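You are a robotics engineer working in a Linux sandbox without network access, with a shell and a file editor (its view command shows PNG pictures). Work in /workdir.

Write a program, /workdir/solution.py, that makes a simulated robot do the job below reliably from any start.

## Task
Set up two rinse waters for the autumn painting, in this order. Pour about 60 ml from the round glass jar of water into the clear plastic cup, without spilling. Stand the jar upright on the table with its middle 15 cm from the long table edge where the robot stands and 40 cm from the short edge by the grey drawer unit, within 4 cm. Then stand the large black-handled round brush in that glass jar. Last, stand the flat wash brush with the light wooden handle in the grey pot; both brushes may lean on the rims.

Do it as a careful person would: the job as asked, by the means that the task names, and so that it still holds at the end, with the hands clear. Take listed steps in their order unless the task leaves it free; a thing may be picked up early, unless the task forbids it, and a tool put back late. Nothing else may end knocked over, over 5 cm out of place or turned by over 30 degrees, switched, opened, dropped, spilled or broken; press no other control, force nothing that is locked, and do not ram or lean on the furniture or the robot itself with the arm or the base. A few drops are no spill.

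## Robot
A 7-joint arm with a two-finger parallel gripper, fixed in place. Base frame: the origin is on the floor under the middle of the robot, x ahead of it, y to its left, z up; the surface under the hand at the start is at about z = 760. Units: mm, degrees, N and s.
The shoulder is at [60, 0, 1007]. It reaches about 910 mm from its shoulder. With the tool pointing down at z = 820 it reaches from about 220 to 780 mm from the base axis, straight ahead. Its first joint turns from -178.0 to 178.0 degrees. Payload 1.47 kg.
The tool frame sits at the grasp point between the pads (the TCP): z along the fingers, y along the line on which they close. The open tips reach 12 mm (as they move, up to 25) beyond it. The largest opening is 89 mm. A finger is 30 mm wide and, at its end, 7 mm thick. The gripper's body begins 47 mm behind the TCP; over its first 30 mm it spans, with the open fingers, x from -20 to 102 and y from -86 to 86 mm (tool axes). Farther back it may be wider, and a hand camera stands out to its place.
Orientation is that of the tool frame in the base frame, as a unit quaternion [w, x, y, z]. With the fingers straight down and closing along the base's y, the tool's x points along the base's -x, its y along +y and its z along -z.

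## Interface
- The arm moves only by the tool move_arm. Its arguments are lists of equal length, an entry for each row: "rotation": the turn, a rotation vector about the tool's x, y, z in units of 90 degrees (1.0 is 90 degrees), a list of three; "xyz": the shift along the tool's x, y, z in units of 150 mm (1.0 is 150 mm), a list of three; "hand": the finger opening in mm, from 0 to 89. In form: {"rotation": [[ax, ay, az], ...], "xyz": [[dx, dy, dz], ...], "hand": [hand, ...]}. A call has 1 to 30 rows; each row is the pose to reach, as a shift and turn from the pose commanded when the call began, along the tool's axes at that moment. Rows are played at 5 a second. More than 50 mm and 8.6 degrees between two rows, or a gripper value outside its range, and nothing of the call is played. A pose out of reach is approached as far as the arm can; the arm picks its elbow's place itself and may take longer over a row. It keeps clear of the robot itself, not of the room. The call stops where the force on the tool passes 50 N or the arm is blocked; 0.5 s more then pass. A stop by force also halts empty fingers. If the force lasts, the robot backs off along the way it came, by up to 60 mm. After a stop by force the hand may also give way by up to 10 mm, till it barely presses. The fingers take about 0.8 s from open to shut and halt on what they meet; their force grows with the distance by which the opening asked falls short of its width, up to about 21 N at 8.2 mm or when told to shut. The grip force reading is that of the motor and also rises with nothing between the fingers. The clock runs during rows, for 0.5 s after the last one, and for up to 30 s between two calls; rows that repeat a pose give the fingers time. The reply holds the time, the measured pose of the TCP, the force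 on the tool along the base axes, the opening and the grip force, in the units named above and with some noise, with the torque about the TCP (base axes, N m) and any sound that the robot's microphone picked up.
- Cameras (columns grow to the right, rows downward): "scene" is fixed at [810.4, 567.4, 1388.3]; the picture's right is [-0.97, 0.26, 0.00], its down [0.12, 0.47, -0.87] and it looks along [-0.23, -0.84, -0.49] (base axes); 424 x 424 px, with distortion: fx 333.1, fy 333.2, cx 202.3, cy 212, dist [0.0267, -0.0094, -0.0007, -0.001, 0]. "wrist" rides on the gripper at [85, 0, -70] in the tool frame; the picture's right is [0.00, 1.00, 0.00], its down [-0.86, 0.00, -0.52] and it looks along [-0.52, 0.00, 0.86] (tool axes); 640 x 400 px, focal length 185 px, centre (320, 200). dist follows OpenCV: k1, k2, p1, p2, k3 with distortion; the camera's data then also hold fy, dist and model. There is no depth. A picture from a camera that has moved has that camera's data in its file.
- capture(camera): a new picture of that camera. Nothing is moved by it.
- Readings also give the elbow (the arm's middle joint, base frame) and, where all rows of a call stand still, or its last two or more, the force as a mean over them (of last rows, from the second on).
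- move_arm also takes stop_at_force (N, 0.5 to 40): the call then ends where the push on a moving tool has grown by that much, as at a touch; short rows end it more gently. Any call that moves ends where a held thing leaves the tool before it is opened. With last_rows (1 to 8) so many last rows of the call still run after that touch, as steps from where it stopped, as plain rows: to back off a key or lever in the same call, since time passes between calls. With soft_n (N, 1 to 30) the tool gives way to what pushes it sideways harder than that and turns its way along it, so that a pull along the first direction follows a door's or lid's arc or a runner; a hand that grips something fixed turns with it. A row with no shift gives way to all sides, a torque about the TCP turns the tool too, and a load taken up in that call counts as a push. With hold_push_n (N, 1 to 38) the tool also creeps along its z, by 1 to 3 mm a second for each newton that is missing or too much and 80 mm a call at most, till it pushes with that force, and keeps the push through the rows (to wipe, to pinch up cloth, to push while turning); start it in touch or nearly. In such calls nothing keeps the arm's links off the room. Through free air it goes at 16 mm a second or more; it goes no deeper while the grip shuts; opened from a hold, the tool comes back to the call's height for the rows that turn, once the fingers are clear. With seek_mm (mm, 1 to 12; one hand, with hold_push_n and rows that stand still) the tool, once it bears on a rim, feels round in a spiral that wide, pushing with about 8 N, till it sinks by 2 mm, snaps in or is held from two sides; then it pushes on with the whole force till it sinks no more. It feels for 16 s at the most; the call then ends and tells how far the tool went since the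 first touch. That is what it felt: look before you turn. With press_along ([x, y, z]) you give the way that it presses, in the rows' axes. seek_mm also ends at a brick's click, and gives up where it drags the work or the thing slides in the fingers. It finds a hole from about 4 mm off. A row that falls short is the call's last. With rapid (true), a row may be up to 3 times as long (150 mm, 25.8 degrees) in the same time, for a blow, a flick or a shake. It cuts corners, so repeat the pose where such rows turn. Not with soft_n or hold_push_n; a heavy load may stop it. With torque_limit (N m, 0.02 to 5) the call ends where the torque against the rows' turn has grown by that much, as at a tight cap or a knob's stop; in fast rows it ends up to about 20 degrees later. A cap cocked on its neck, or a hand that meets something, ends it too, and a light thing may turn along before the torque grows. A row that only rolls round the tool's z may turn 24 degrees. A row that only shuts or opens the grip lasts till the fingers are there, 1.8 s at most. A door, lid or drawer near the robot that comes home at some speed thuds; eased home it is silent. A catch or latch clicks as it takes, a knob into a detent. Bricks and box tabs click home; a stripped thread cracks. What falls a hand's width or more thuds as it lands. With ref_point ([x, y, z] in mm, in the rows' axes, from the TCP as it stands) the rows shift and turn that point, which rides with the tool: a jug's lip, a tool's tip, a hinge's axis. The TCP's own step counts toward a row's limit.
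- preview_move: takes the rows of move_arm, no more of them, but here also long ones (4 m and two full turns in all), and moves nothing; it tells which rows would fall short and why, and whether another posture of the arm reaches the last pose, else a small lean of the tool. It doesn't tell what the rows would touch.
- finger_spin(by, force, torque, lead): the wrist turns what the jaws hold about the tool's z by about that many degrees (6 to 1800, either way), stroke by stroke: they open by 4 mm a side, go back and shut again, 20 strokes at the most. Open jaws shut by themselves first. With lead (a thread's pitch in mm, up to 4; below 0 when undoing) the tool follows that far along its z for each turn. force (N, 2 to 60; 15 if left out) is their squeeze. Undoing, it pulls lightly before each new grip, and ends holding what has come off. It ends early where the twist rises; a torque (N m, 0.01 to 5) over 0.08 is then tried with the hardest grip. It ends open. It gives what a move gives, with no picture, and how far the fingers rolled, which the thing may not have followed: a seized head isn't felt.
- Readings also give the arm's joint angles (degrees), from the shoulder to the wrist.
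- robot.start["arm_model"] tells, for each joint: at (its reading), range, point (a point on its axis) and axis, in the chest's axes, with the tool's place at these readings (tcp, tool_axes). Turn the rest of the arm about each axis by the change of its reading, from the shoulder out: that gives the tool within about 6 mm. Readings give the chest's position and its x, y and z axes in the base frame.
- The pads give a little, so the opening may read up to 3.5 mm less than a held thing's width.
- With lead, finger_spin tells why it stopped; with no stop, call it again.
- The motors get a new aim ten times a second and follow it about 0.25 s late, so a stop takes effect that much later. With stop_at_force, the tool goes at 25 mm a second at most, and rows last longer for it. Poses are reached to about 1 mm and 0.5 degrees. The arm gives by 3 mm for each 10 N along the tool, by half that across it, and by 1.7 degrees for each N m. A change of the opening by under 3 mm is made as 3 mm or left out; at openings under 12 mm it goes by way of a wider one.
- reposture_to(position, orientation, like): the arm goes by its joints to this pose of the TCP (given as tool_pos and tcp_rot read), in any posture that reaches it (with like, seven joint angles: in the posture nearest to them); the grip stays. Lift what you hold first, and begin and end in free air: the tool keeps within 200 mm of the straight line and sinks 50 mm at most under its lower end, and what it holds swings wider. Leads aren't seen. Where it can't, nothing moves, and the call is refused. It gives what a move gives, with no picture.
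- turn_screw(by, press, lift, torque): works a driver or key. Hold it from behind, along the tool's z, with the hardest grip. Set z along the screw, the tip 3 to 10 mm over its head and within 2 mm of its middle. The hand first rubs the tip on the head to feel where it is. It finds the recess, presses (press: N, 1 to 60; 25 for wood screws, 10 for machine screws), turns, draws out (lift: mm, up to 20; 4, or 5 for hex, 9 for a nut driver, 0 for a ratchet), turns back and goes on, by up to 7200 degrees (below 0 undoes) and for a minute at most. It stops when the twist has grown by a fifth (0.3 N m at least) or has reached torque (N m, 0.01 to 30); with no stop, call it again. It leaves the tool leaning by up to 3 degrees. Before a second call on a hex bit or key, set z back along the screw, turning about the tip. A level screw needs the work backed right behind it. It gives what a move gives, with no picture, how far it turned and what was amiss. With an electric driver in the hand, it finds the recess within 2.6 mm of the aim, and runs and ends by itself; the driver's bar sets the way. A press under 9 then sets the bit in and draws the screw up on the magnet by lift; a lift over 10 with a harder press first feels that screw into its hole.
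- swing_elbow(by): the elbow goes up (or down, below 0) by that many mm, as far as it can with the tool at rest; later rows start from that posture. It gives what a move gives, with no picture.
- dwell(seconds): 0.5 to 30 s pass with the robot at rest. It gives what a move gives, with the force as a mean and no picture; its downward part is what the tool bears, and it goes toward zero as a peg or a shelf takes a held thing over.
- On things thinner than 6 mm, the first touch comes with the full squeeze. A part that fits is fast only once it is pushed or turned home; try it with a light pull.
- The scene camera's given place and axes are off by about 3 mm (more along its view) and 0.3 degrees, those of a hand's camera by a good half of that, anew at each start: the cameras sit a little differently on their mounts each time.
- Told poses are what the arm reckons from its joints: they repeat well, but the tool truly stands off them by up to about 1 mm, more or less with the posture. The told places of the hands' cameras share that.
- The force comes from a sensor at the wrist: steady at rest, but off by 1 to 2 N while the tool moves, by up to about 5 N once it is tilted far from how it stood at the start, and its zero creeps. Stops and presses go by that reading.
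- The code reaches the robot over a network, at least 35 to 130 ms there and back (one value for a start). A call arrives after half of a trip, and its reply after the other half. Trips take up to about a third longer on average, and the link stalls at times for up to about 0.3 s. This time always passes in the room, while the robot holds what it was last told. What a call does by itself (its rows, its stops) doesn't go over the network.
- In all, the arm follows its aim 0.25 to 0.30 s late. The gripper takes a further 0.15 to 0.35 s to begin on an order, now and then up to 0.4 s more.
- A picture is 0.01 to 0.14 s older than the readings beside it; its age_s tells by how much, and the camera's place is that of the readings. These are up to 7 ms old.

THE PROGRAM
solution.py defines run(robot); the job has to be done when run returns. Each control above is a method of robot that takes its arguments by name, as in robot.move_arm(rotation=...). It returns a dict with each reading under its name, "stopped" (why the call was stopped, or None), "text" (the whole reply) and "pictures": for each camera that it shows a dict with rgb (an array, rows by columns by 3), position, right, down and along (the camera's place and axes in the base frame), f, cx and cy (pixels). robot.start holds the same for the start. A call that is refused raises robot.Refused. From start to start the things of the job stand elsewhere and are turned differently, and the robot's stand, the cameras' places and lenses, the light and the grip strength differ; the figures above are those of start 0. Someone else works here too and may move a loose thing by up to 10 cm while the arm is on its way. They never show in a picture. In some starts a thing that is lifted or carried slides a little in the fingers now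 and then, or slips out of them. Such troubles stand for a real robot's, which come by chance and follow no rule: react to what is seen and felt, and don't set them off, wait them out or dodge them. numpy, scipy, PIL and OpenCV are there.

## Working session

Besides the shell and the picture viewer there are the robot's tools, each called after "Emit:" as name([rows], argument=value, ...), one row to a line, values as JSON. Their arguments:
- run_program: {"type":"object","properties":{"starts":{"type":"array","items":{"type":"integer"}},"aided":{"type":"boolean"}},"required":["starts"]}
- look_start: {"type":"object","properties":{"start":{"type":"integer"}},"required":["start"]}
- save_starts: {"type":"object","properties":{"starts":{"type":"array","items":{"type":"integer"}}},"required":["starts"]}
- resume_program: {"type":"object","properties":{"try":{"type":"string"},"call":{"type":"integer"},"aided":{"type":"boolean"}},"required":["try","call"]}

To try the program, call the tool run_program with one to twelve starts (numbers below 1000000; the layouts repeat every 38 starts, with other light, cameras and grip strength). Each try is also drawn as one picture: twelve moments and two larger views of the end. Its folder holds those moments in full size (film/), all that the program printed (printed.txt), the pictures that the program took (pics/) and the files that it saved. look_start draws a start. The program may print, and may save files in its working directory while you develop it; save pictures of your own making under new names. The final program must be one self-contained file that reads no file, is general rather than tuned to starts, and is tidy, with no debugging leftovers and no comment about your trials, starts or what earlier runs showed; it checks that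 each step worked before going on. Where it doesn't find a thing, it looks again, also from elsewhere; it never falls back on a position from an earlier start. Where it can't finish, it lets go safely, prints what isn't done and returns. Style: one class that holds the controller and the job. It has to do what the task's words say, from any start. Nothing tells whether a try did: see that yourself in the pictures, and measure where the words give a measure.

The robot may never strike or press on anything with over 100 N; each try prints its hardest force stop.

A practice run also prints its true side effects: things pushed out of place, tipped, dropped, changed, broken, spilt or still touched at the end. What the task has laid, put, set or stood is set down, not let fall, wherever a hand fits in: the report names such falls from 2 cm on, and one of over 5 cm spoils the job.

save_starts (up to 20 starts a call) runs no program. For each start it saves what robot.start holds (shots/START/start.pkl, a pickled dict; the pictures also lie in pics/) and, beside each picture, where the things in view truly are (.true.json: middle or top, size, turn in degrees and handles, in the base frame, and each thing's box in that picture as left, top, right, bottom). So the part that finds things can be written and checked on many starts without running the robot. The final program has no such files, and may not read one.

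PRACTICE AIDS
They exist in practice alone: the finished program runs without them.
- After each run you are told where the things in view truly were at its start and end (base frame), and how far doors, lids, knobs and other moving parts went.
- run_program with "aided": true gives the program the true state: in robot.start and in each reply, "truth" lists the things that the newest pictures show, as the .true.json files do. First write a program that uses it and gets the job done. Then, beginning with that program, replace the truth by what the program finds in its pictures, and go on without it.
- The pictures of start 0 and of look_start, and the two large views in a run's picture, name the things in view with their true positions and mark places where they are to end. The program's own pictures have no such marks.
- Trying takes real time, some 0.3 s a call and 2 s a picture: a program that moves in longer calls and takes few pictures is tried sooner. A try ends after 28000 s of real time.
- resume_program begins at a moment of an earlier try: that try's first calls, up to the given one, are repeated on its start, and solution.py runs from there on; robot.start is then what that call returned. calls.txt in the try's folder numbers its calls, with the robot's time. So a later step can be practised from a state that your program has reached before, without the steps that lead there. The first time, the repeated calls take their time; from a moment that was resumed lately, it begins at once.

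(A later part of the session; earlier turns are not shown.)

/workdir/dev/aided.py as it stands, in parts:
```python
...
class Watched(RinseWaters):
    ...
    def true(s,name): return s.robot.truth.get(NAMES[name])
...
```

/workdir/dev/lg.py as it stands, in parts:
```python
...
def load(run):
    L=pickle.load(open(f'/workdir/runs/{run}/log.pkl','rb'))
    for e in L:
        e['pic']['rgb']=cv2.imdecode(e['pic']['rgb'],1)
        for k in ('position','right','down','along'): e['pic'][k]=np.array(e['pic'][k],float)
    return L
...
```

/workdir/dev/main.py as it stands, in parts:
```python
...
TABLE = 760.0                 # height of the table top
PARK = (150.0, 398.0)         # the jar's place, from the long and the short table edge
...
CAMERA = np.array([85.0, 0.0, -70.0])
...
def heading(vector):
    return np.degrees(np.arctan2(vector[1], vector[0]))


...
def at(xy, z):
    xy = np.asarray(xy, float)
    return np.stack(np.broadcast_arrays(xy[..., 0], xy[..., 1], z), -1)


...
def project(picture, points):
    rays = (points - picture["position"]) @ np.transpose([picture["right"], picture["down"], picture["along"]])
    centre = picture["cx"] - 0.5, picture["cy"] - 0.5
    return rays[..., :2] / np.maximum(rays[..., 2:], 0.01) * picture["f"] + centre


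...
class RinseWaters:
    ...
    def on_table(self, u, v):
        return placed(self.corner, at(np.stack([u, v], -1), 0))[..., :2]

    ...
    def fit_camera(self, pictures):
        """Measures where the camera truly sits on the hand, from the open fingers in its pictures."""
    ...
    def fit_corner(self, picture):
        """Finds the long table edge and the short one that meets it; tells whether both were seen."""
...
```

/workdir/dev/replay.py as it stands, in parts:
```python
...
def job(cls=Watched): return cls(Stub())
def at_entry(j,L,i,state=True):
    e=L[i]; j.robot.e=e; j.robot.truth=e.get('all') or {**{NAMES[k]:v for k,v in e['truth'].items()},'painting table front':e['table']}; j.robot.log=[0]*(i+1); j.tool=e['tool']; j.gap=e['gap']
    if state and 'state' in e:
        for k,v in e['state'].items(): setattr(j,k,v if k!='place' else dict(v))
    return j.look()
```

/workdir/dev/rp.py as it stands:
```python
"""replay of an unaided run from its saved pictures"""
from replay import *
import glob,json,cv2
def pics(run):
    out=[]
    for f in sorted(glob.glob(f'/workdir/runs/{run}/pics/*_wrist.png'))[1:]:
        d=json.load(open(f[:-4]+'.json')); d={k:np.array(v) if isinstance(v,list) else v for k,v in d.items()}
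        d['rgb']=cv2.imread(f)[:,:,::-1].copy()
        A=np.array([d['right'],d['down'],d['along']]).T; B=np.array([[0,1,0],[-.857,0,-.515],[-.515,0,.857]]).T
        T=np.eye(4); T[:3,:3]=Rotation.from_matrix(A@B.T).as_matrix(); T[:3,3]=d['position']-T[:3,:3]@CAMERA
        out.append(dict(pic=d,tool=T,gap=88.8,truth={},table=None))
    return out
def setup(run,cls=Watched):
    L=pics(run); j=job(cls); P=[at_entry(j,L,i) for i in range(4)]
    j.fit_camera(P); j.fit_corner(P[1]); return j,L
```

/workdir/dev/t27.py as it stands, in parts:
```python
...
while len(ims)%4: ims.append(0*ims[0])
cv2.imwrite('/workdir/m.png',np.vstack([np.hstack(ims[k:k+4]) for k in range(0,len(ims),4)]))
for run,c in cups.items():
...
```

View /workdir/runs/031_start338531/film.png

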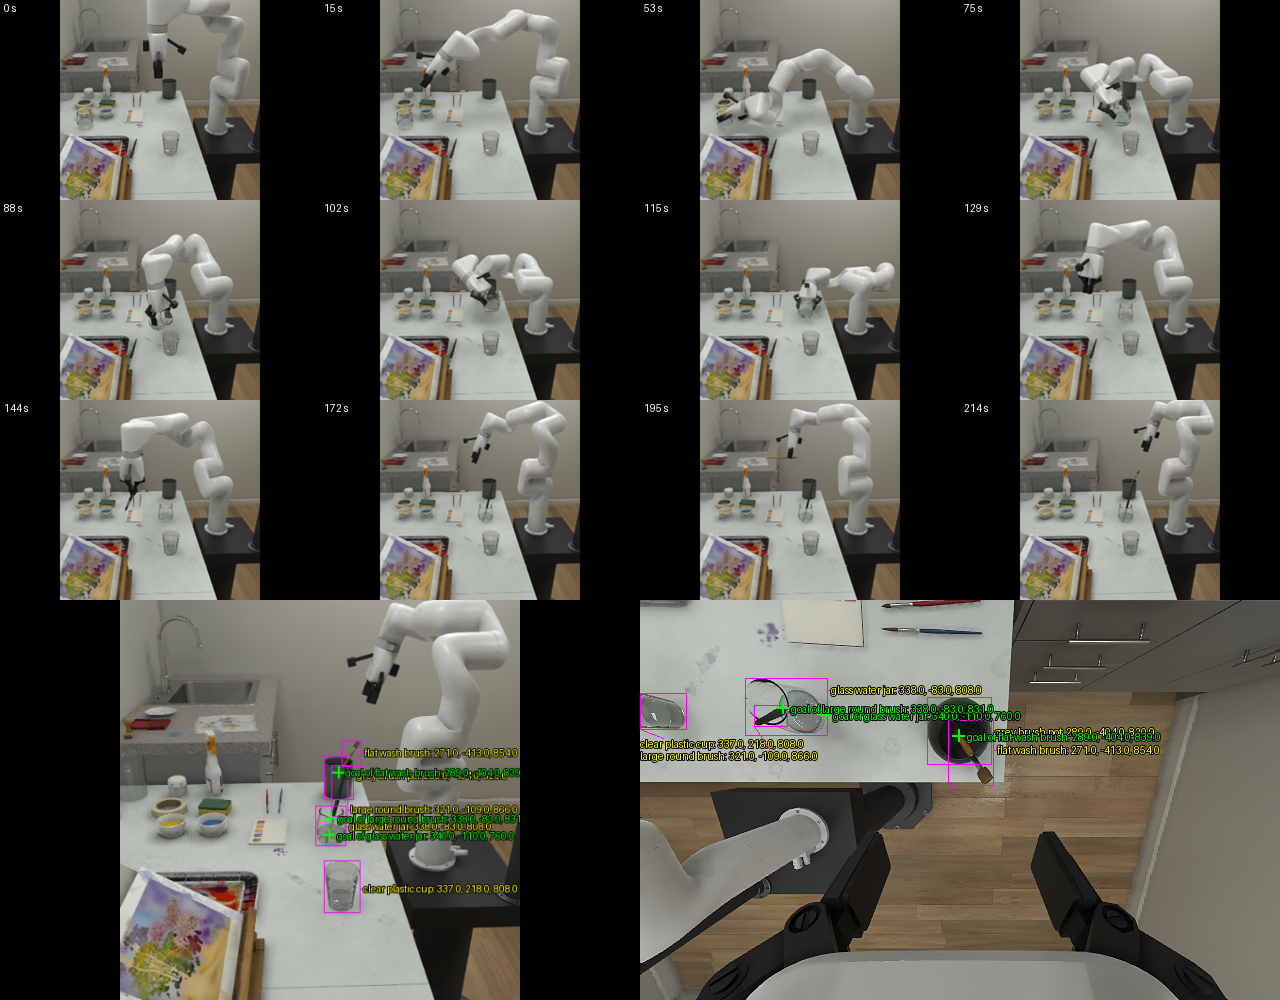

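```bash
cd /workdir; cat runs/031_start338531/calls.txt | cut -c1-170 | head -120; ls runs/031_start338531/pics | head -60; ls dev; cat dev/t30.py
```

```text
1 0.1 s capture
2 4.5 s reposture_to
3 4.6 s capture
4 7.4 s move_arm
5 7.5 s capture
6 10.4 s reposture_to
7 10.4 s capture
8 14.7 s reposture_to
9 14.8 s capture
10 47.6 s reposture_to
11 49.0 s move_arm
12 49.1 s capture
13 50.4 s move_arm
14 50.5 s capture
15 52.0 s move_arm
16 52.0 s capture
17 53.0 s move_arm
18 55.1 s move_arm
19 56.3 s move_arm
20 57.5 s move_arm
21 59.4 s move_arm
22 59.5 s capture
23 61.1 s move_arm
24 65.9 s move_arm
25 68.4 s move_arm
26 75.1 s move_arm
27 76.2 s move_arm
28 76.3 s capture
29 79.7 s move_arm
30 79.7 s capture
31 81.6 s move_arm
32 81.7 s capture
33 83.1 s move_arm
34 88.0 s move_arm
35 88.8 s move_arm
36 88.9 s capture
37 90.2 s move_arm
38 95.3 s move_arm
39 96.1 s move_arm
40 96.2 s capture
41 99.9 s move_arm
42 102.5 s move_arm
43 108.9 s move_arm
44 112.7 s move_arm
45 112.8 s capture
46 114.9 s move_arm
47 117.7 s move_arm
48 118.7 s move_arm
49 120.3 s move_arm
50 121.6 s move_arm
51 121.7 s capture
52 123.4 s move_arm
53 125.7 s reposture_to
54 125.7 s capture
55 127.8 s move_arm
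56 129.4 s move_arm
57 131.8 s move_arm
58 133.1 s move_arm
59 133.2 s capture
60 134.8 s move_arm
61 134.8 s capture
62 136.2 s move_arm
63 138.0 s move_arm
64 139.3 s move_arm
65 140.3 s move_arm
66 141.4 s move_arm
67 144.3 s move_arm
68 147.4 s move_arm
69 147.5 s capture
70 150.1 s move_arm
71 150.1 s capture
72 152.4 s move_arm
73 152.4 s capture
74 154.5 s move_arm
75 155.9 s move_arm
76 157.2 s move_arm
77 158.8 s move_arm
78 160.4 s move_arm
79 163.1 s reposture_to
80 163.2 s capture
81 166.1 s move_arm
82 166.2 s capture
83 168.6 s move_arm
84 170.1 s move_arm
85 172.4 s move_arm
86 175.1 s move_arm
87 175.1 s capture
88 178.7 s move_arm
89 180.7 s move_arm
90 182.9 s move_arm
91 182.9 s capture
92 184.7 s move_arm
93 184.7 s capture
94 187.0 s move_arm
95 188.9 s move_arm
96 189.9 s move_arm
97 191.0 s move_arm
98 192.1 s move_arm
99 195.3 s move_arm
100 197.6 s move_arm
101 197.6 s capture
102 200.3 s move_arm
103 200.3 s capture
104 203.3 s move_arm
105 203.3 s capture
106 205.1 s move_arm
107 206.5 s move_arm
108 207.9 s move_arm
109 209.1 s move_arm
110 210.7 s move_arm
111 213.8 s move_arm
112 213.9 s capture
000_scene.json
000_scene.png
000_wrist.json
000_wrist.png
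001_wrist.json
001_wrist.png
003_wrist.json
003_wrist.png
006_wrist.json
006_wrist.png
008_wrist.json
008_wrist.png
011_wrist.json
011_wrist.png
015_wrist.json
015_wrist.png
017_wrist.json
017_wrist.png
019_wrist.json
019_wrist.png
027_wrist.json
027_wrist.png
035_wrist.json
035_wrist.png
037_wrist.json
037_wrist.png
040_wrist.json
040_wrist.png
045_wrist.json
045_wrist.png
050_wrist.json
050_wrist.png
057_wrist.json
057_wrist.png
065_wrist.json
065_wrist.png
068_wrist.json
068_wrist.png
074_wrist.json
074_wrist.png
076_wrist.json
076_wrist.png
090_wrist.json
090_wrist.png
092_wrist.json
092_wrist.png
095_wrist.json
095_wrist.png
103_wrist.json
103_wrist.png
105_wrist.json
105_wrist.png
111_wrist.json
111_wrist.png
116_wrist.json
116_wrist.png
118_wrist.json
118_wrist.png
127_wrist.json
127_wrist.png
__pycache__
aided.py
allfake.sh
base.py
calls.py
chk.py
exp.py
fake.py
iktest.py
kin.py
lay.py
lg.py
main.py
main_022.py
main_023.py
main_024.py
main_old.py
main_v1.py
main_v2.py
main_v3.py
main_v4.py
mont.py
ortho.py
replay.py
rp.py
shape.pkl
shape.py
summ.sh
t.py
t10.py
t11.py
t12.py
t13.py
t14.py
t15.py
t16.py
t17.py
t18.py
t19.py
t2.py
t20.py
t21.py
t22.py
t23.py
t24.py
t25.py
t26.py
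t27.py
t28.py
t29.py
t3.py
t30.py
t31.py
t32.py
t33.py
t34.py
t4.py
t5.py
t6.py
t7.py
t8.py
t9.py
vis.py
from rp import *
import sys
j,L=setup(sys.argv[1],RinseWaters)
for i in range(4,len(L)):
    e=L[i]; T=e['tool']; print(i,np.round(T[:3,3]),'pitch',np.round(np.degrees(np.arcsin(T[2,2])),1),'yaw',round(heading(T[:3,2])),'yawy',round(heading(T[:3,1])-90))
```

```bash
cd /workdir/dev; cat rp.py; cat t34.py; cat replay.py | head -60; cat summ.sh
```

```text
"""replay of an unaided run from its saved pictures"""
from replay import *
import glob,json,cv2
def pics(run):
    out=[]
    for f in sorted(glob.glob(f'/workdir/runs/{run}/pics/*_wrist.png'))[1:]:
        d=json.load(open(f[:-4]+'.json')); d={k:np.array(v) if isinstance(v,list) else v for k,v in d.items()}
        d['rgb']=cv2.imread(f)[:,:,::-1].copy()
        A=np.array([d['right'],d['down'],d['along']]).T; B=np.array([[0,1,0],[-.857,0,-.515],[-.515,0,.857]]).T
        T=np.eye(4); T[:3,:3]=Rotation.from_matrix(A@B.T).as_matrix(); T[:3,3]=d['position']-T[:3,:3]@CAMERA
        out.append(dict(pic=d,tool=T,gap=88.8,truth={},table=None))
    return out
def setup(run,cls=Watched):
    L=pics(run); j=job(cls); P=[at_entry(j,L,i) for i in range(4)]
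    j.fit_camera(P); j.fit_corner(P[1]); return j,L
from rp import *
import os,sys
R=sys.argv[1]; cups=eval(sys.argv[2]); ims=[]; ends=[]
for n,c in cups.items():
    run=f'{R}_start{n}'
    j,L=setup(run,RinseWaters); out=[]; last=0
    for i in range(8,min(len(L),40)):
        e=L[i]; p=e['pic']
        if np.linalg.norm(p['position'][:2]-c)<50 and p['position'][2]<1120:
            e['gap']=85; p=at_entry(j,L,i); j.place['cup']=np.array(c,float); s=j.find_vessel(p,'cup',j.place['cup'],10)
            if s is None: continue
            j.place['cup']=s; w=j.water_in_cup(p); out.append((i,None if w is None else round(float(w))))
            if w and w>53 and not last: last=i
    print(run,out,flush=True); best=None
    for e in L[last+1:]:
        p=e['pic']; px=project(p,at(c,TABLE)); d=np.linalg.norm(p['position']-at(c,TABLE))
        if 40<px[0]<600 and 30<px[1]<215 and p['position'][2]>980 and e['tool'][2,2]<-.7 and (best is None or d<best[0]): best=d,p
    g=grid(np.arange(150,-150,-1.),np.arange(150,-150,-1.)); p=best[1] if best else L[last]['pic']
    im=sample(p['rgb'],project(p,at(g+c,TABLE))).reshape(300,300,3)[:,:,::-1].copy()
    cv2.putText(im,str(n),(5,15),0,.5,(0,0,255),1); ims.append(im)
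    im=cv2.imread(sorted(glob.glob(f'/workdir/runs/{run}/film/*.png'))[-1]); im=cv2.resize(im,(400,400)) if im.shape[0]==im.shape[1] else cv2.resize(im[:, :im.shape[0]],(400,400))
    cv2.putText(im,str(n),(5,15),0,.5,(0,0,255),1); ends.append(im)
for f,I in (('m',ims),('m2',ends)):
    while len(I)%4: I.append(0*I[0])
    cv2.imwrite(f'/workdir/{f}.png',np.vstack([np.hstack(I[k:k+4]) for k in range(0,len(I),4)]))
from aided import *
import lg,kin
class Stub:
    Refused=KeyError
    def __init__(s): s.start=kin.load(0); s.truth={}; s.log=[]
    def capture(s,camera): return {'pictures':{'wrist':s.e['pic']}}
def job(cls=Watched): return cls(Stub())
def at_entry(j,L,i,state=True):
    e=L[i]; j.robot.e=e; j.robot.truth=e.get('all') or {**{NAMES[k]:v for k,v in e['truth'].items()},'painting table front':e['table']}; j.robot.log=[0]*(i+1); j.tool=e['tool']; j.gap=e['gap']
    if state and 'state' in e:
        for k,v in e['state'].items(): setattr(j,k,v if k!='place' else dict(v))
    return j.look()
cat /tmp/fa.txt /tmp/fb.txt | awk -v L=$1 '/^start/{s=$2} /FAILED|setback|Error|File/{print s,$0} /prepare|carry/{if($4>L)print s,$0} /cpu/{c=c" "$2} END{print c}' | cut -c1-170
```

```bash
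cd /workdir/dev; cat > t35.py <<'E'
from rp import *
import sys
run=sys.argv[1]
j,L=setup(run,RinseWaters)
print('corner',j.corner[:2,3].round(1),heading(j.corner[:3,0]).round(2),'goal',j.on_table(*PARK).round(1))
for i,e in enumerate(L):
    T=e['tool']; print(i,np.round(T[:3,3]),'pitch',np.round(np.degrees(np.arcsin(T[2,2])),1),'yaw',round(heading(T[:3,2])))
ims=[]
for i in map(int,sys.argv[2:]):
    p=at_entry(j,L,i); im=p['rgb'][:,:,::-1].copy()
    for u,v in [(0,v) for v in range(0,1000,40)]+[(u,0) for u in range(0,900,40)]+[PARK]:
        px=project(p,at(j.on_table(u,v),TABLE)); cv2.circle(im,tuple(np.clip(px,-99,999).round().astype(int)),1,(0,0,255),-1)
    cv2.putText(im,str(i),(5,15),0,.5,(0,0,255),1); ims.append(im)
while len(ims)%2: ims.append(0*ims[0])
cv2.imwrite('/workdir/m.png',np.vstack([np.hstack(ims[k:k+2]) for k in range(0,len(ims),2)]))
E
python3 t35.py 031_start338531 1 14 15 16 17 18
```

```text
corner [ 162.3 -473. ] -3.29 goal [334.9 -84.2]
0 [ 398.  235. 1173.] pitch -89.9 yaw -14
1 [ 398. -150. 1150.] pitch -65.1 yaw -24
2 [ 225. -287. 1077.] pitch -67.2 yaw 0
3 [ 228.  164. 1077.] pitch -66.9 yaw 0
4 [ 638.   48. 1063.] pitch -49.2 yaw 0
5 [680.  17. 911.] pitch -28.5 yaw -20
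6 [731.  -2. 871.] pitch -28.0 yaw -20
7 [779. -18. 840.] pitch -28.2 yaw -19
8 [779. -18. 819.] pitch -28.2 yaw -20
9 [375. 181. 953.] pitch -28.0 yaw 135
10 [386. 170. 963.] pitch -78.1 yaw 135
11 [384. 171. 914.] pitch -78.0 yaw 135
12 [384. 171. 914.] pitch -78.1 yaw 135
13 [384. 170. 913.] pitch -78.3 yaw 135
14 [333. -91. 956.] pitch -28.2 yaw 75
15 [ 318. -150.  987.] pitch -28.2 yaw 75
16 [ 449.  115. 1028.] pitch -67.2 yaw 60
17 [509. 172. 911.] pitch -90.0 yaw -110
18 [509. 170. 815.] pitch -90.0 yaw -179
19 [ 412. -101. 1028.] pitch -61.8 yaw -120
20 [ 317. -118. 1048.] pitch -17.5 yaw -120
21 [ 313. -122.  938.] pitch -27.5 yaw -120
22 [ 240.  -84. 1107.] pitch -72.1 yaw 0
23 [ 393. -323. 1026.] pitch -67.6 yaw 1
24 [ 384. -497. 1063.] pitch -49.3 yaw 0
25 [ 449. -486.  913.] pitch -79.2 yaw 1
26 [ 465. -499.  817.] pitch -79.3 yaw 2
27 [ 354. -456. 1051.] pitch -72.9 yaw -150
28 [ 244. -431. 1060.] pitch -33.7 yaw -150
29 [ 250. -426.  930.] pitch -44.1 yaw -149
30 [ 192. -406. 1106.] pitch -72.3 yaw 0
```

View /workdir/m.png

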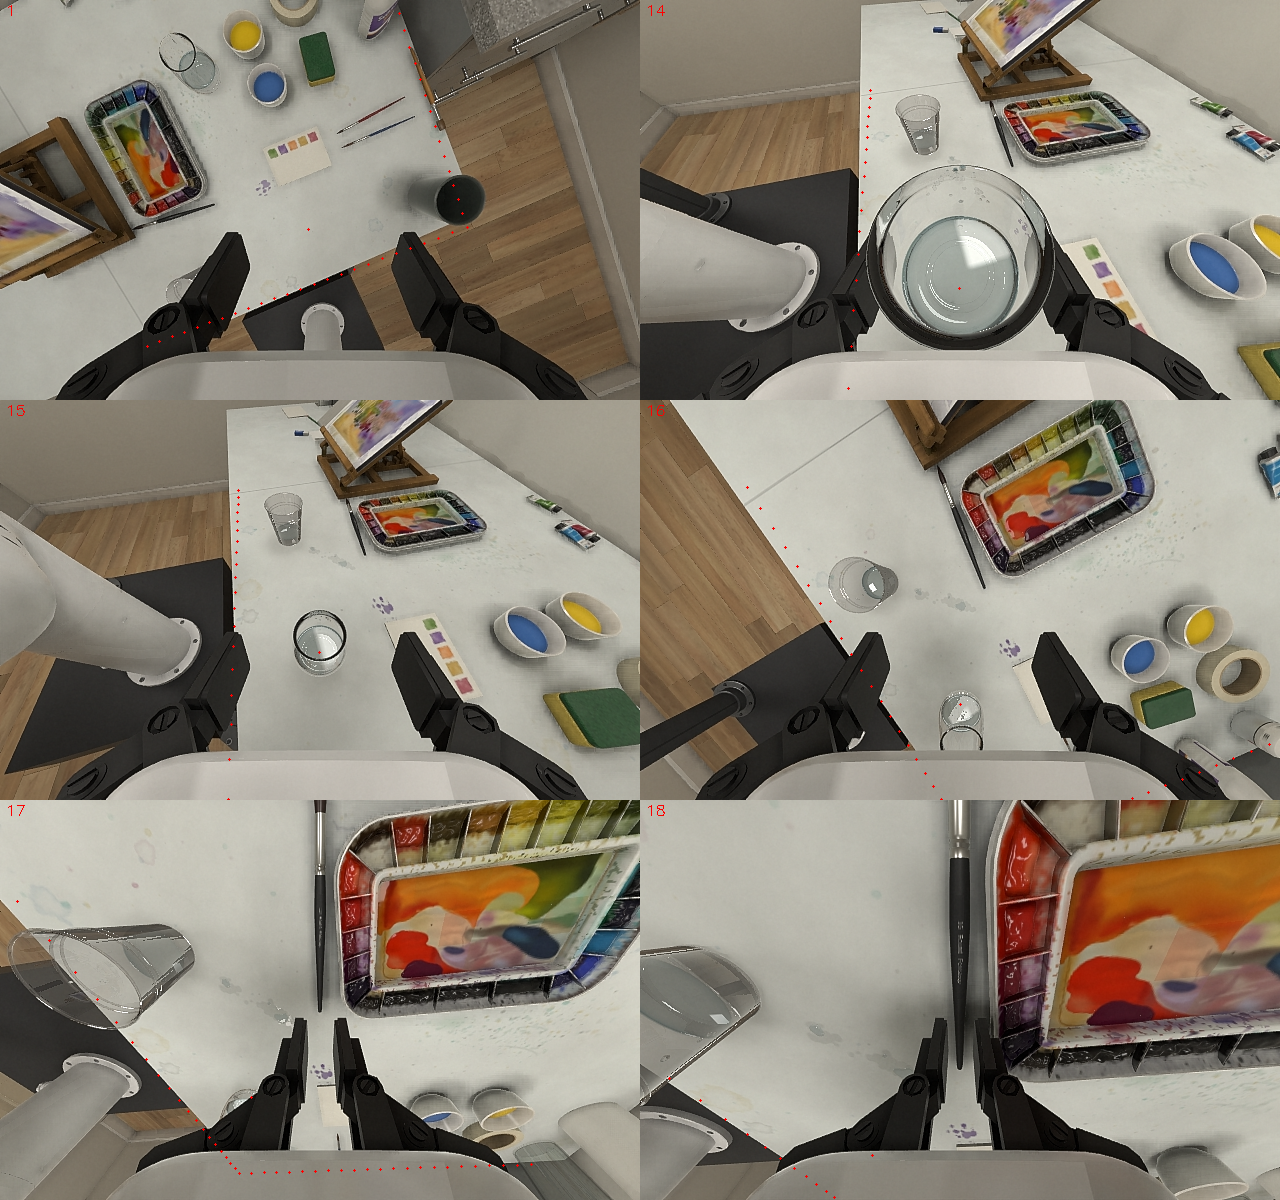

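```bash
cd /workdir; ls shots | sort -n | tr '\n' ' '; ls shots/27 shots/27/pics; python3 - <<'E'
import json,glob
for f in glob.glob('/workdir/shots/27/**/*.true.json',recursive=True):
    d=json.load(open(f)); print(f); 
    for k in (d if isinstance(d,list) else d.items()):
        if 'table' in str(k): print(k)
E
ls runs | sed 's/_start.*//' | sort | uniq -c | tr '\n' ' '; sed -n 1,60p dev/aided.py; nproc
```

```text
0 1 2 3 4 5 6 7 8 9 10 11 12 13 14 15 16 17 18 19 20 21 22 23 24 25 26 27 28 29 30 31 32 33 34 35 36 37 38 39 shots/27:
pics
start.pkl

shots/27/pics:
000_scene.json
000_scene.png
000_scene.true.json
000_wrist.json
000_wrist.png
000_wrist.true.json
/workdir/shots/27/pics/000_wrist.true.json
('things', [{'name': 'glass water jar', 'centre': [785.0, -19.0, 808.0], 'size': [88.0, 86.0, 96.0], 'yaw': 37.0, 'tilt': 0, 'foot_top_z': [760.0, 856.0], 'box': [372, 256, 401, 297]}, {'name': 'clear plastic cup', 'centre': [337.0, 218.0, 808.0], 'size': [81.0, 79.0, 96.0], 'yaw': 9.0, 'tilt': 0, 'foot_top_z': [760.0, 856.0], 'box': [524, 90, 634, 146]}, {'name': 'painting table front', 'top': [325.0, 380.0, 760.0], 'size': [1600.0, 250.0], 'yaw': -90.0}, {'name': 'large round brush', 'centre': [517.0, 225.0, 766.0], 'size': [235.0, 12.0, 12.0], 'yaw': 82.0, 'tilt': 0, 'foot_top_z': [760.0, 772.0], 'box': [456, 185, 542, 198]}, {'name': 'flat wash brush', 'centre': [532.0, -499.0, 766.0], 'size': [210.0, 18.0, 12.0], 'yaw': -179.0, 'tilt': 0, 'foot_top_z': [759.0, 773.0], 'box': [197, 157, 227, 230]}, {'name': 'grey brush pot', 'centre': [289.0, -404.0, 820.0], 'size': [102.0, 100.0, 120.0], 'yaw': -101.0, 'tilt': 0, 'foot_top_z': [760.0, 880.0], 'box': [150, 37, 254, 126]}, {'name': 'rigger brush', 'centre': [490.0, -350.0, 763.0], 'size': [200.0, 7.0, 7.0], 'yaw':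 88.0, 'tilt': 0, 'foot_top_z': [760.0, 767.0], 'box': [230, 180, 311, 184]}, {'name': 'colour swatch panel', 'centre': [520.0, -140.0, 762.0], 'size': [150.0, 105.0, 4.0], 'yaw': -93.0, 'tilt': 0, 'foot_top_z': [760.0, 764.0], 'box': [325, 171, 389, 211]}, {'name': 'fine round brush', 'centre': [535.0, -350.0, 763.0], 'size': [190.0, 7.0, 7.0], 'yaw': 93.0, 'tilt': 0, 'foot_top_z': [760.0, 767.0], 'box': [237, 195, 310, 200]}, {'name': 'water spray bottle trigger', 'centre': [710.0, -401.0, 940.0], 'handles': [[707.0, -395.0, 935.0]], 'moves': 'turns', 'axis': [-0.94, -0.34, 0.0], 'pivot': [711.0, -405.0, 963.0], 'now': -0.0, 'shut_open': [0.0, 20.0], 'box': [238, 292, 251, 314]}])
/workdir/shots/27/pics/000_scene.true.json
('things', [{'name': 'glass water jar', 'centre': [785.0, -19.0, 808.0], 'size': [88.0, 86.0, 96.0], 'yaw': 37.0, 'tilt': 0, 'foot_top_z': [760.0, 856.0], 'box': [233, 173, 261, 210]}, {'name': 'clear plastic cup', 'centre': [337.0, 218.0, 808.0], 'size': [81.0, 79.0, 96.0], 'yaw': 9.0, 'tilt': 0, 'foot_top_z': [760.0, 856.0], 'box': [61, 194, 92, 236]}, {'name': 'painting table front', 'top': [325.0, 380.0, 760.0], 'size': [1600.0, 250.0], 'yaw': -90.0}, {'name': 'large round brush', 'centre': [517.0, 225.0, 766.0], 'size': [235.0, 12.0, 12.0], 'yaw': 82.0, 'tilt': 0, 'foot_top_z': [760.0, 772.0], 'box': [113, 194, 152, 222]}, {'name': 'flat wash brush', 'centre': [532.0, -499.0, 766.0], 'size': [210.0, 18.0, 12.0], 'yaw': -179.0, 'tilt': 0, 'foot_top_z': [759.0, 773.0], 'box': [321, 292, 373, 347]}, {'name': 'grey brush pot', 'centre': [289.0, -404.0, 820.0], 'size': [102.0, 100.0, 120.0], 'yaw': -101.0, 'tilt': 0, 'foot_top_z': [760.0, 880.0], 'box': [212, 290, 272, 379]}, {'name': 'rigger brush', 'centre': [490.0, -350.0, 763.0], 'size': [200.0,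 7.0, 7.0], 'yaw': 88.0, 'tilt': 0, 'foot_top_z': [760.0, 767.0], 'box': [245, 275, 318, 317]}, {'name': 'colour swatch panel', 'centre': [520.0, -140.0, 762.0], 'size': [150.0, 105.0, 4.0], 'yaw': -93.0, 'tilt': 0, 'foot_top_z': [760.0, 764.0], 'box': [184, 235, 253, 275]}, {'name': 'fine round brush', 'centre': [535.0, -350.0, 763.0], 'size': [190.0, 7.0, 7.0], 'yaw': 93.0, 'tilt': 0, 'foot_top_z': [760.0, 767.0], 'box': [256, 270, 329, 304]}, {'name': 'water spray bottle trigger', 'centre': [710.0, -401.0, 940.0], 'handles': [[707.0, -395.0, 935.0]], 'moves': 'turns', 'axis': [-0.94, -0.34, 0.0], 'pivot': [711.0, -405.0, 963.0], 'now': -0.0, 'shut_open': [0.0, 20.0], 'box': [355, 192, 363, 209]}])
      1 003       1 004       1 005       1 006       6 007       1 008       4 009       6 010       3 011       3 012       5 013       3 014       2 015       5 016       3 017       4 018       3 019      10 020       1 021      12 022      12 023      12 024       1 025       1 026       1 027      12 028      12 029       4 030      12 031 import numpy as np, pickle, os, sys, time, traceback
import main
from main import *
np.set_printoptions(precision=1,suppress=True,linewidth=170)
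NAMES={'jar':'glass water jar','cup':'clear plastic cup','pot':'grey brush pot','round brush':'large round brush','flat brush':'flat wash brush'}
class Spy:
    def __init__(s,robot):
        s._r=robot; s.start=robot.start; s.Refused=robot.Refused; s.truth={}; s.log=[]; s.eat(robot.start); s.owner=None; s.n=0; s.t=0; s.reply=robot.start; s.calls=[]
    def eat(s,r):
        for t in r.get('truth') or []: s.truth[t['name']]=t
    def __getattr__(s,name):
        def f(**kw):
            r=getattr(s._r,name)(**kw); s.eat(r); s.n+=1
            o=s.owner
            fr=sys._getframe(1); tag=[]
            while fr and len(tag)<7:
                if fr.f_code.co_filename.endswith('main.py'): tag.append(fr.f_code.co_name)
                fr=fr.f_back
            if name=='capture':
                pic=r['pictures'].get(kw['camera'])
                if pic: s.log.append(dict(n=s.n,cam=kw['camera'],tag=tag,pic=pic,tool=o.tool.copy(),gap=o.gap,hand=o.hand,reply={k:v for k,v in s.reply.items() if k not in('pictures','truth')},truth={k:dict(s.truth[v]) for k,v in NAMES.items() if v in s.truth},all=dict(s.truth),fresh=[t['name'] for t in r.get('truth') or []],table=s.truth.get('painting table front'),
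                    state=dict(camera=o.camera,in_jar=o.in_jar,corner=o.corner,place=dict(o.place),load=o.load,held=o.held,gripped=o.gripped)))
            else:
                s.reply=r; s.t=r['t']; s.calls.append((s.n,tag,{k:v for k,v in r.items() if k not in('pictures','truth')},name,kw))
                if r.get('stopped') and 'as much as was asked' not in r['stopped']: print('  !! call',s.n,tag[:4],r['stopped'])
            if r.get('sound'): print('  sound',s.n,r['sound'])
            return r
        return f
FITS=[]
_bf=main.best_fit
def bf(*a):
    r=_bf(*a); FITS.append(r[1]); return r
main.best_fit=bf
class Watched(RinseWaters):
    """the real program; prints how its findings compare with the truth"""
    def say(s,*a): print(*[round(float(x),1) if isinstance(x,(float,np.floating)) else x for x in a],end='; ',flush=True)
    def true(s,name): return s.robot.truth.get(NAMES[name])
    def fit_corner(s,p):
        ok=super().fit_corner(p); T=s.robot.truth.get('painting table front')
        if not ok: s.say('NO corner',np.round(FITS[-2:],2).tolist())
        elif T and (s.camera!=CAMERA).any(): s.say('corner',s.corner[:2,3]-(T['top'][0]-135,T['top'][1]-885),'%.1f'%heading(s.corner[:3,0]),'%.2f %.2f'%tuple(FITS[-2:]))
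        return ok
    def fit_camera(s,p): super().fit_camera(p); s.say('cam',s.camera-CAMERA,'%.2f'%FITS[-1])
    def find_vessel(s,p,name,around,reach):
        r=super().find_vessel(p,name,around,reach); t=s.true(name)
        e=None if r is None else np.linalg.norm(r-t['centre'][:2]) if t else -1
        if r is None or e>3 or FITS[-1]<.42 or reach>200 or s.load in BRUSHES: s.say(name,'#%d'%(len(s.robot.log)-1),e,'%.2f'%FITS[-1])
        return r
    def find_brush(s,p,name,*a):
        r=super().find_brush(p,name,*a); t=s.true(name)
        if r is not None and t:
            d=r.mean(0)-t['centre'][:2]; w=level(t['yaw'])[:2]
            s.say(name[:5],'#%d'%(len(s.robot.log)-1),np.array([d@w,d@w[::-1]*(1) if 0 else d[1]*w[0]-d[0]*w[1],wrapped(heading(r[0]-r[1])-t['yaw'])]),'%.2f'%FITS[-2])
        else: s.say(name[:5],'#%d'%(len(s.robot.log)-1),r is not None,'%.2f'%FITS[-2])
        return r
    def take_jar(s): super().take_jar(); s.say('\nin jar',s.in_jar,'pitch %.0f'%np.degrees(np.arcsin(-s.tool[2,2])),'g%.1f'%s.gap)
    def water_in_cup(s,p): r=super().water_in_cup(p); s.say('IN CUP',r,'%.2f'%FITS[-1],'after',s.last_pour and s.last_pour[0]); return r
    def jar_slid(s,p,k):
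        r=super().jar_slid(p,k)
        if r: s.say('SLID #%d g%.1f'%(len(s.robot.log)-1,s.gap),'%.2f'%FITS[-1])
2
```

```bash
cd /workdir/dev; cat > t36.py <<'E'
from rp import *
import os,sys,json,pickle
def truth(n):
    for f in glob.glob(f'/workdir/shots/{n%38}/pics/*.true.json'):
        for t in json.load(open(f))['things']:
            if t['name']=='painting table front': return np.array([t['top'][0]-135,t['top'][1]-885]),t['yaw']+90
def first(run,k=4):
    out=[]
    for f in sorted(glob.glob(f'/workdir/runs/{run}/pics/*_wrist.png'))[1:k+1]:
        d=json.load(open(f[:-4]+'.json')); d={k:np.array(v) if isinstance(v,list) else v for k,v in d.items()}
        d['rgb']=cv2.imread(f)[:,:,::-1].copy()
        A=np.array([d['right'],d['down'],d['along']]).T; B=np.array([[0,1,0],[-.857,0,-.515],[-.515,0,.857]]).T
        T=np.eye(4); T[:3,:3]=Rotation.from_matrix(A@B.T).as_matrix(); T[:3,3]=d['position']-T[:3,:3]@CAMERA
        out.append(dict(pic=d,tool=T,gap=88.8,truth={},table=None))
    return out
if __name__=='__main__':
    data={}
    for run in sorted(os.listdir('/workdir/runs')):
        if '_start' not in run: continue
        L=first(run)
        if len(L)<4 or np.linalg.norm(L[1]['tool'][:3,3]-(400,-150,1150))>8: continue
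        n=int(run.split('start')[1]); j=job(RinseWaters); P=[at_entry(j,L,i) for i in range(4)]
        j.fit_camera(P); ok=j.fit_corner(P[1]); c,y=truth(n)
        data[run]=(L,j.camera,c,y)
        print(run,n%38,ok,None if not ok else (np.round(j.corner[:2,3]-c,1),round(heading(j.corner[:3,0])-y,2),np.round(j.on_table(*PARK)-c-(150,398),1)),np.round(FITS[-2:],2).tolist(),flush=True)
    pickle.dump(data,open('/tmp/corner.pkl','wb'))
E
time python3 t36.py 2>&1 | sed 's/array//g; s/np.float64//g' | cut -c1-110
```

```text
011_start0 0 True (([ 0.9, -0.5]), (0.21), ([-0.5,  0.1])) [0.9, 0.74]
011_start30 30 True (([ 1.6, -4.3]), (0.14), ([ 0.6, -3.9])) [0.76, 0.61]
011_start7 7 True (([ 2.2, -8. ]), (0.37), ([-0.4, -7. ])) [0.6, 0.93]
012_start0 0 True (([ 1.6, -0.7]), (0.24), ([-0. , -0.1])) [0.9, 0.74]
012_start30 30 True (([ 0.9, -5.1]), (0.2), ([-0.5, -4.6])) [0.77, 0.6]
012_start34 34 True (([-4.2, -4.1]), (-0.35), ([-1.8, -5. ])) [0.66, 0.84]
013_start13 13 True (([-2.1, 15.4]), (0.03), ([-2.3, 15.5])) [0.77, 0.38]
013_start2 2 True (([-0.3, -6.3]), (-0.18), ([ 0.9, -6.8])) [0.63, 0.95]
013_start30 30 True (([ 1.7, -4.7]), (0.2), ([ 0.4, -4.2])) [0.76, 0.6]
013_start34 34 True (([-4.1, -3.6]), (-0.36), ([-1.6, -4.5])) [0.68, 0.84]
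013_start7 7 True (([ 1.4, -7.6]), (0.3), ([-0.7, -6.8])) [0.59, 0.93]
014_start22 22 True (([ 2.4, -8. ]), (0.47), ([-0.9, -6.7])) [0.85, 0.83]
014_start31 31 True (([ 0. , -2.1]), (0.01), ([-0. , -2.1])) [0.81, 0.94]
014_start35 35 True (([ 4.2, -3.1]), (0.45), ([ 1. , -1.9])) [0.64, 0.94]
015_start0 0 True (([ 2.6, -1.5]), (0.32), ([ 0.3, -0.6])) [0.9, 0.74]
015_start31 31 True (([ 0. , -2.3]), (0.01), ([-0. , -2.3])) [0.81, 0.94]
016_start0 0 True (([ 1.4, -0.8]), (0.24), ([-0.2, -0.2])) [0.91, 0.74]
016_start11 11 True (([-3.4, -2.8]), (-0.3), ([-1.4, -3.5])) [0.69, 0.77]
016_start22 22 True (([ 2.3, -6.3]), (0.2), ([ 0.9, -5.8])) [0.84, 0.85]
016_start27 27 True (([-1.1,  3.6]), (-0.15), ([-0. ,  3.2])) [0.65, 0.42]
016_start31 31 True (([-0.1,  0.4]), (0.11), ([-0.9,  0.7])) [0.8, 0.94]
017_start0 0 True (([ 2.6, -1.5]), (0.27), ([ 0.8, -0.8])) [0.9, 0.74]
017_start31 31 True (([-0.9, -1.8]), (-0.04), ([-0.6, -1.9])) [0.79, 0.94]
017_start34 34 True (([-4.2, -4.1]), (-0.33), ([-1.9, -5. ])) [0.66, 0.84]
018_start1003 15 True (([-3.3, -3. ]), (-0.31), ([-1.1, -3.8])) [0.88, 0.75]
018_start20016 28 True (([-12.5,  -0.3]), (-0.72), ([-7.5, -2.2])) [0.6, 0.87]
018_start300019 9 True (([-0.8, -3.7]), (0.22), ([-2.3, -3.1])) [0.92, 0.77]
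018_start4025 35 True (([-3.3,  0.6]), (-0.14), ([-2.3,  0.3])) [0.66, 0.91]
019_start1142 2 True (([ 0.2, -4.7]), (0.32), ([-2.1, -3.9])) [0.65, 0.94]
019_start2058 6 True (([-8.9, -2.2]), (-0.51), ([-5.3, -3.6])) [0.68, 0.7]
019_start3050 10 True (([-1. , -1.7]), (0.22), ([-2.5, -1.1])) [0.93, 0.74]
020_start7641 3 True (([-3.1, -2.2]), (-0.12), ([-2.2, -2.5])) [0.78, 0.94]
020_start7756 4 True (([-0. , -4.2]), (-0.0), ([-0. , -4.3])) [0.92, 0.85]
020_start7874 8 True (([-9.8, -4.7]), (-0.49), ([-6.4, -6. ])) [0.69, 0.52]
020_start7992 12 True (([-3.1, -4.7]), (-0.12), ([-2.3, -5.1])) [0.63, 0.96]
020_start8108 14 True (([ 2. , -0.9]), (0.25), ([ 0.3, -0.3])) [0.93, 0.6]
020_start8224 16 True (([-4.9, -6. ]), (-0.52), ([-1.3, -7.4])) [0.58, 0.92]
020_start8339 17 True (([-5.4, -3. ]), (-0.14), ([-4.4, -3.4])) [0.66, 0.87]
020_start8454 18 True (([-6.9, -1.4]), (-0.48), ([-3.5, -2.7])) [0.59, 0.91]
020_start8569 19 True (([-11.4,  -2.8]), (-0.72), ([-6.4, -4.7])) [0.67, 0.88]
020_start8684 20 True (([-0.7, -6.7]), (-0.04), ([-0.4, -6.8])) [0.7, 0.93]
022_start122499 25 True (([-2.8, -3.6]), (-0.17), ([-1.6, -4.1])) [0.69, 0.76]
022_start145718 26 True (([ 2.8, -8. ]), (0.28), ([ 0.8, -7.3])) [0.65, 0.8]
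022_start168939 29 True (([-4.1,  0.2]), (-0.47), ([-0.8, -1. ])) [0.92, 0.72]
022_start192160 32 True (([ 1. , -2.2]), (0.08), ([ 0.5, -2. ])) [0.9, 0.72]
022_start215379 33 True (([-4.3, -4.4]), (-0.2), ([-2.9, -5. ])) [0.88, 0.84]
022_start238600 36 True (([-0.3, -6.6]), (0.27), ([-2.2, -5.8])) [0.65, 0.93]
022_start261819 37 True (([-3. , -2.4]), (-0.11), ([-2.2, -2.7])) [0.92, 0.96]
022_start285009 9 True (([-0.4, -5.2]), (0.1), ([-1.1, -5. ])) [0.93, 0.79]
022_start308233 15 True (([-2.7, -3.2]), (-0.05), ([-2.3, -3.4])) [0.86, 0.72]
022_start331464 28 True (([-4.9, -4. ]), (-0.13), ([-4.1, -4.3])) [0.59, 0.9]
022_start76061 23 True (([ 1.3, -2.6]), (0.11), ([ 0.5, -2.3])) [0.82, 0.95]
022_start99280 24 True (([-5.4, -5.2]), (-0.13), ([-4.5, -5.6])) [0.92, 0.59]
023_start380000 0 True (([-1.7, -6.2]), (-0.14), ([-0.7, -6.5])) [0.93, 0.75]
023_start403219 1 True (([-6.5,  0.6]), (-0.56), ([-2.6, -0.9])) [0.61, 0.94]
023_start426438 2 True (([ 0.9, -5.9]), (0.18), ([-0.4, -5.5])) [0.73, 0.97]
023_start449659 5 True (([-2.9, -0.9]), (-0.11), ([-2.1, -1.2])) [0.92, 0.86]
023_start472878 6 True (([-8.4,  0.7]), (-1.39), ([ 1.2, -3.1])) [0.54, 0.67]
023_start496097 7 True (([ 2.1, -6.6]), (0.53), ([-1.5, -5.2])) [0.59, 0.93]
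023_start519318 10 True (([-1.8,  0.1]), (0.03), ([-2. ,  0.2])) [0.93, 0.84]
023_start542537 11 True (([ 1. , -4.1]), (0.3), ([-1.1, -3.3])) [0.66, 0.75]
023_start565757 13 True (([-1.4, -7. ]), (-0.1), ([-0.7, -7.3])) [0.8, 0.45]
023_start588983 21 True (([ 2.6, -5.3]), (0.04), ([ 2.3, -5.2])) [0.92, 0.61]
023_start612202 22 True (([-2. , -3.7]), (0.16), ([-3.1, -3.3])) [0.86, 0.83]
023_start99280 24 True (([-5.5, -5. ]), (-0.19), ([-4.1, -5.5])) [0.93, 0.6]
024_start426438 2 True (([ 0.6, -5.4]), (0.06), ([ 0.2, -5.2])) [0.75, 0.97]
024_start635425 27 False None [0.49, 0.31]
024_start658646 30 True (([-4.2, -2.8]), (-0.16), ([-3.1, -3.2])) [0.76, 0.59]
024_start681865 31 True (([ 0.5, -5.7]), (0.24), ([-1.1, -5.1])) [0.75, 0.96]
024_start705086 34 True (([-9. ,  1.8]), (-1.28), ([-0.2, -1.6])) [0.51, 0.85]
024_start728305 35 True (([-4. , -3.7]), (-0.51), ([-0.5, -5. ])) [0.63, 0.92]
024_start751512 24 True (([ 1.1, -6.9]), (0.09), ([ 0.5, -6.6])) [0.92, 0.59]
024_start760003 3 True (([ 3.9, -6.7]), (0.5), ([ 0.4, -5.4])) [0.67, 0.93]
024_start774334 8 True (([-4.7, -1. ]), (-0.66), ([-0.2, -2.8])) [0.6, 0.59]
024_start788664 12 True (([ 4.8, -4.6]), (0.18), ([ 3.6, -4.1])) [0.67, 0.93]
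024_start802993 15 True (([-2.6, -2.4]), (-0.27), ([-0.7, -3.1])) [0.88, 0.72]
024_start817321 17 True (([-8.8,  1.3]), (-1.46), ([ 1.3, -2.6])) [0.54, 0.8]
026_start31 31 True (([0. , 0.5]), (0.12), ([-0.8,  0.8])) [0.8, 0.94]
027_start31 31 True (([ 0.5, -3.2]), (0.18), ([-0.7, -2.7])) [0.81, 0.94]
028_start46923 31 True (([ 2.7, -5. ]), (0.25), ([ 0.9, -4.4])) [0.74, 0.95]
028_start59552 6 True (([-6. , -4.5]), (-0.51), ([-2.4, -5.9])) [0.68, 0.7]
028_start681865 31 True (([ 1. , -6.4]), (0.39), ([-1.7, -5.3])) [0.75, 0.95]
028_start831649 19 True (([-11.7,   2.2]), (-1.36), ([-2.3, -1.5])) [0.54, 0.81]
028_start845979 23 True (([-3.7, -4.9]), (-0.19), ([-2.4, -5.4])) [0.82, 0.94]
028_start860308 26 True (([-2. ,  0.1]), (-0.15), ([-0.9, -0.2])) [0.62, 0.81]
028_start874637 29 True (([ 0.6, -3.3]), (-0.02), ([ 0.8, -3.3])) [0.92, 0.72]
028_start888967 33 True (([-2.3, -7.7]), (0.05), ([-2.6, -7.5])) [0.85, 0.77]
028_start903296 36 True (([-2.4, -6.1]), (0.08), ([-2.9, -5.9])) [0.71, 0.92]
028_start917590 4 True (([-1.6, -5.2]), (0.14), ([-2.6, -4.9])) [0.91, 0.86]
028_start931921 9 True (([ 3.2, -7.2]), (0.23), ([ 1.6, -6.6])) [0.9, 0.76]
028_start946252 14 True (([-2.3, -2.1]), (-0.01), ([-2.2, -2.1])) [0.94, 0.6]
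029_start109797 15 True (([-0.6, -3.7]), (-0.11), ([ 0.2, -4. ])) [0.88, 0.73]
029_start11400 0 True (([ 0.3, -5.7]), (0.11), ([-0.5, -5.4])) [0.92, 0.68]
029_start23561 1 True (([-0.1, -1. ]), (-0.17), ([ 1.2, -1.5])) [0.6, 0.95]
029_start35722 2 True (([-3.2, -5.3]), (-0.19), ([-1.9, -5.8])) [0.72, 0.96]
029_start48379 5 True (([ 1.4, -0.8]), (0.2), ([ 0.1, -0.3])) [0.91, 0.84]
029_start61149 7 True (([ 1.6, -5.4]), (0.07), ([ 1.1, -5.2])) [0.64, 0.92]
029_start73312 10 True (([-0.6, -0.6]), (0.15), ([-1.6, -0.2])) [0.92, 0.83]
029_start85473 11 True (([-0.5, -1.4]), (0.22), ([-2. , -0.8])) [0.66, 0.75]
029_start960580 16 True (([-7.3, -2.2]), (-0.42), ([-4.4, -3.3])) [0.58, 0.88]
029_start974908 18 True (([-5. , -3.2]), (-0.24), ([-3.3, -3.8])) [0.66, 0.91]
029_start97635 13 True (([-5.4, -7.7]), (-0.38), ([-2.8, -8.7])) [0.71, 0.4]
029_start989236 20 True (([ 2. , -5.6]), (0.33), ([-0.3, -4.7])) [0.55, 0.94]
030_start23561 1 True (([-2.3, -0.8]), (-0.26), ([-0.5, -1.5])) [0.6, 0.95]
030_start48379 5 True (([-0.4, -0.1]), (0.31), ([-2.5,  0.7])) [0.9, 0.85]
030_start888967 33 True (([-3. , -7.2]), (-0.0), ([-3. , -7.2])) [0.84, 0.77]
030_start960580 16 True (([-8.2, -2.6]), (-0.41), ([-5.4, -3.7])) [0.58, 0.9]
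031_start125403 3 True (([ 2.6, -3.3]), (-0.1), ([ 3.3, -3.6])) [0.8, 0.97]
031_start152046 8 True (([-4.3,  2.1]), (-0.67), ([0.4, 0.3])) [0.6, 0.59]
031_start178688 12 True (([-1.8, -5.2]), (-0.24), ([-0.1, -5.9])) [0.68, 0.97]
031_start205331 17 True (([-8.6, -2.6]), (-0.81), ([-2.9, -4.8])) [0.68, 0.91]
031_start231973 21 True (([ 0.4, -3.5]), (0.22), ([-1.1, -2.9])) [0.91, 0.59]
031_start258612 22 True (([ 1.5, -5.6]), (0.37), ([-1.1, -4.7])) [0.87, 0.84]
031_start285252 24 True (([-1.4,  0.3]), (-0.15), ([-0.4, -0.1])) [0.94, 0.67]
031_start311891 25 True (([ 0.9, -8. ]), (0.26), ([-1. , -7.3])) [0.71, 0.78]
031_start338531 27 True (([-27.7,  32. ]), (-3.29), ([-5.1, 22.8])) [0.47, 0.36]
031_start365170 28 True (([-4.7, -2.3]), (-0.47), ([-1.5, -3.5])) [0.61, 0.92]
031_start391810 30 True (([-5.7, -3.9]), (-0.27), ([-3.9, -4.6])) [0.8, 0.6]
031_start418450 32 True (([ 3.3, -8.7]), (0.25), ([ 1.6, -8. ])) [0.93, 0.65]
real	2m17.214s
user	2m13.471s
sys	0m9.804s
```

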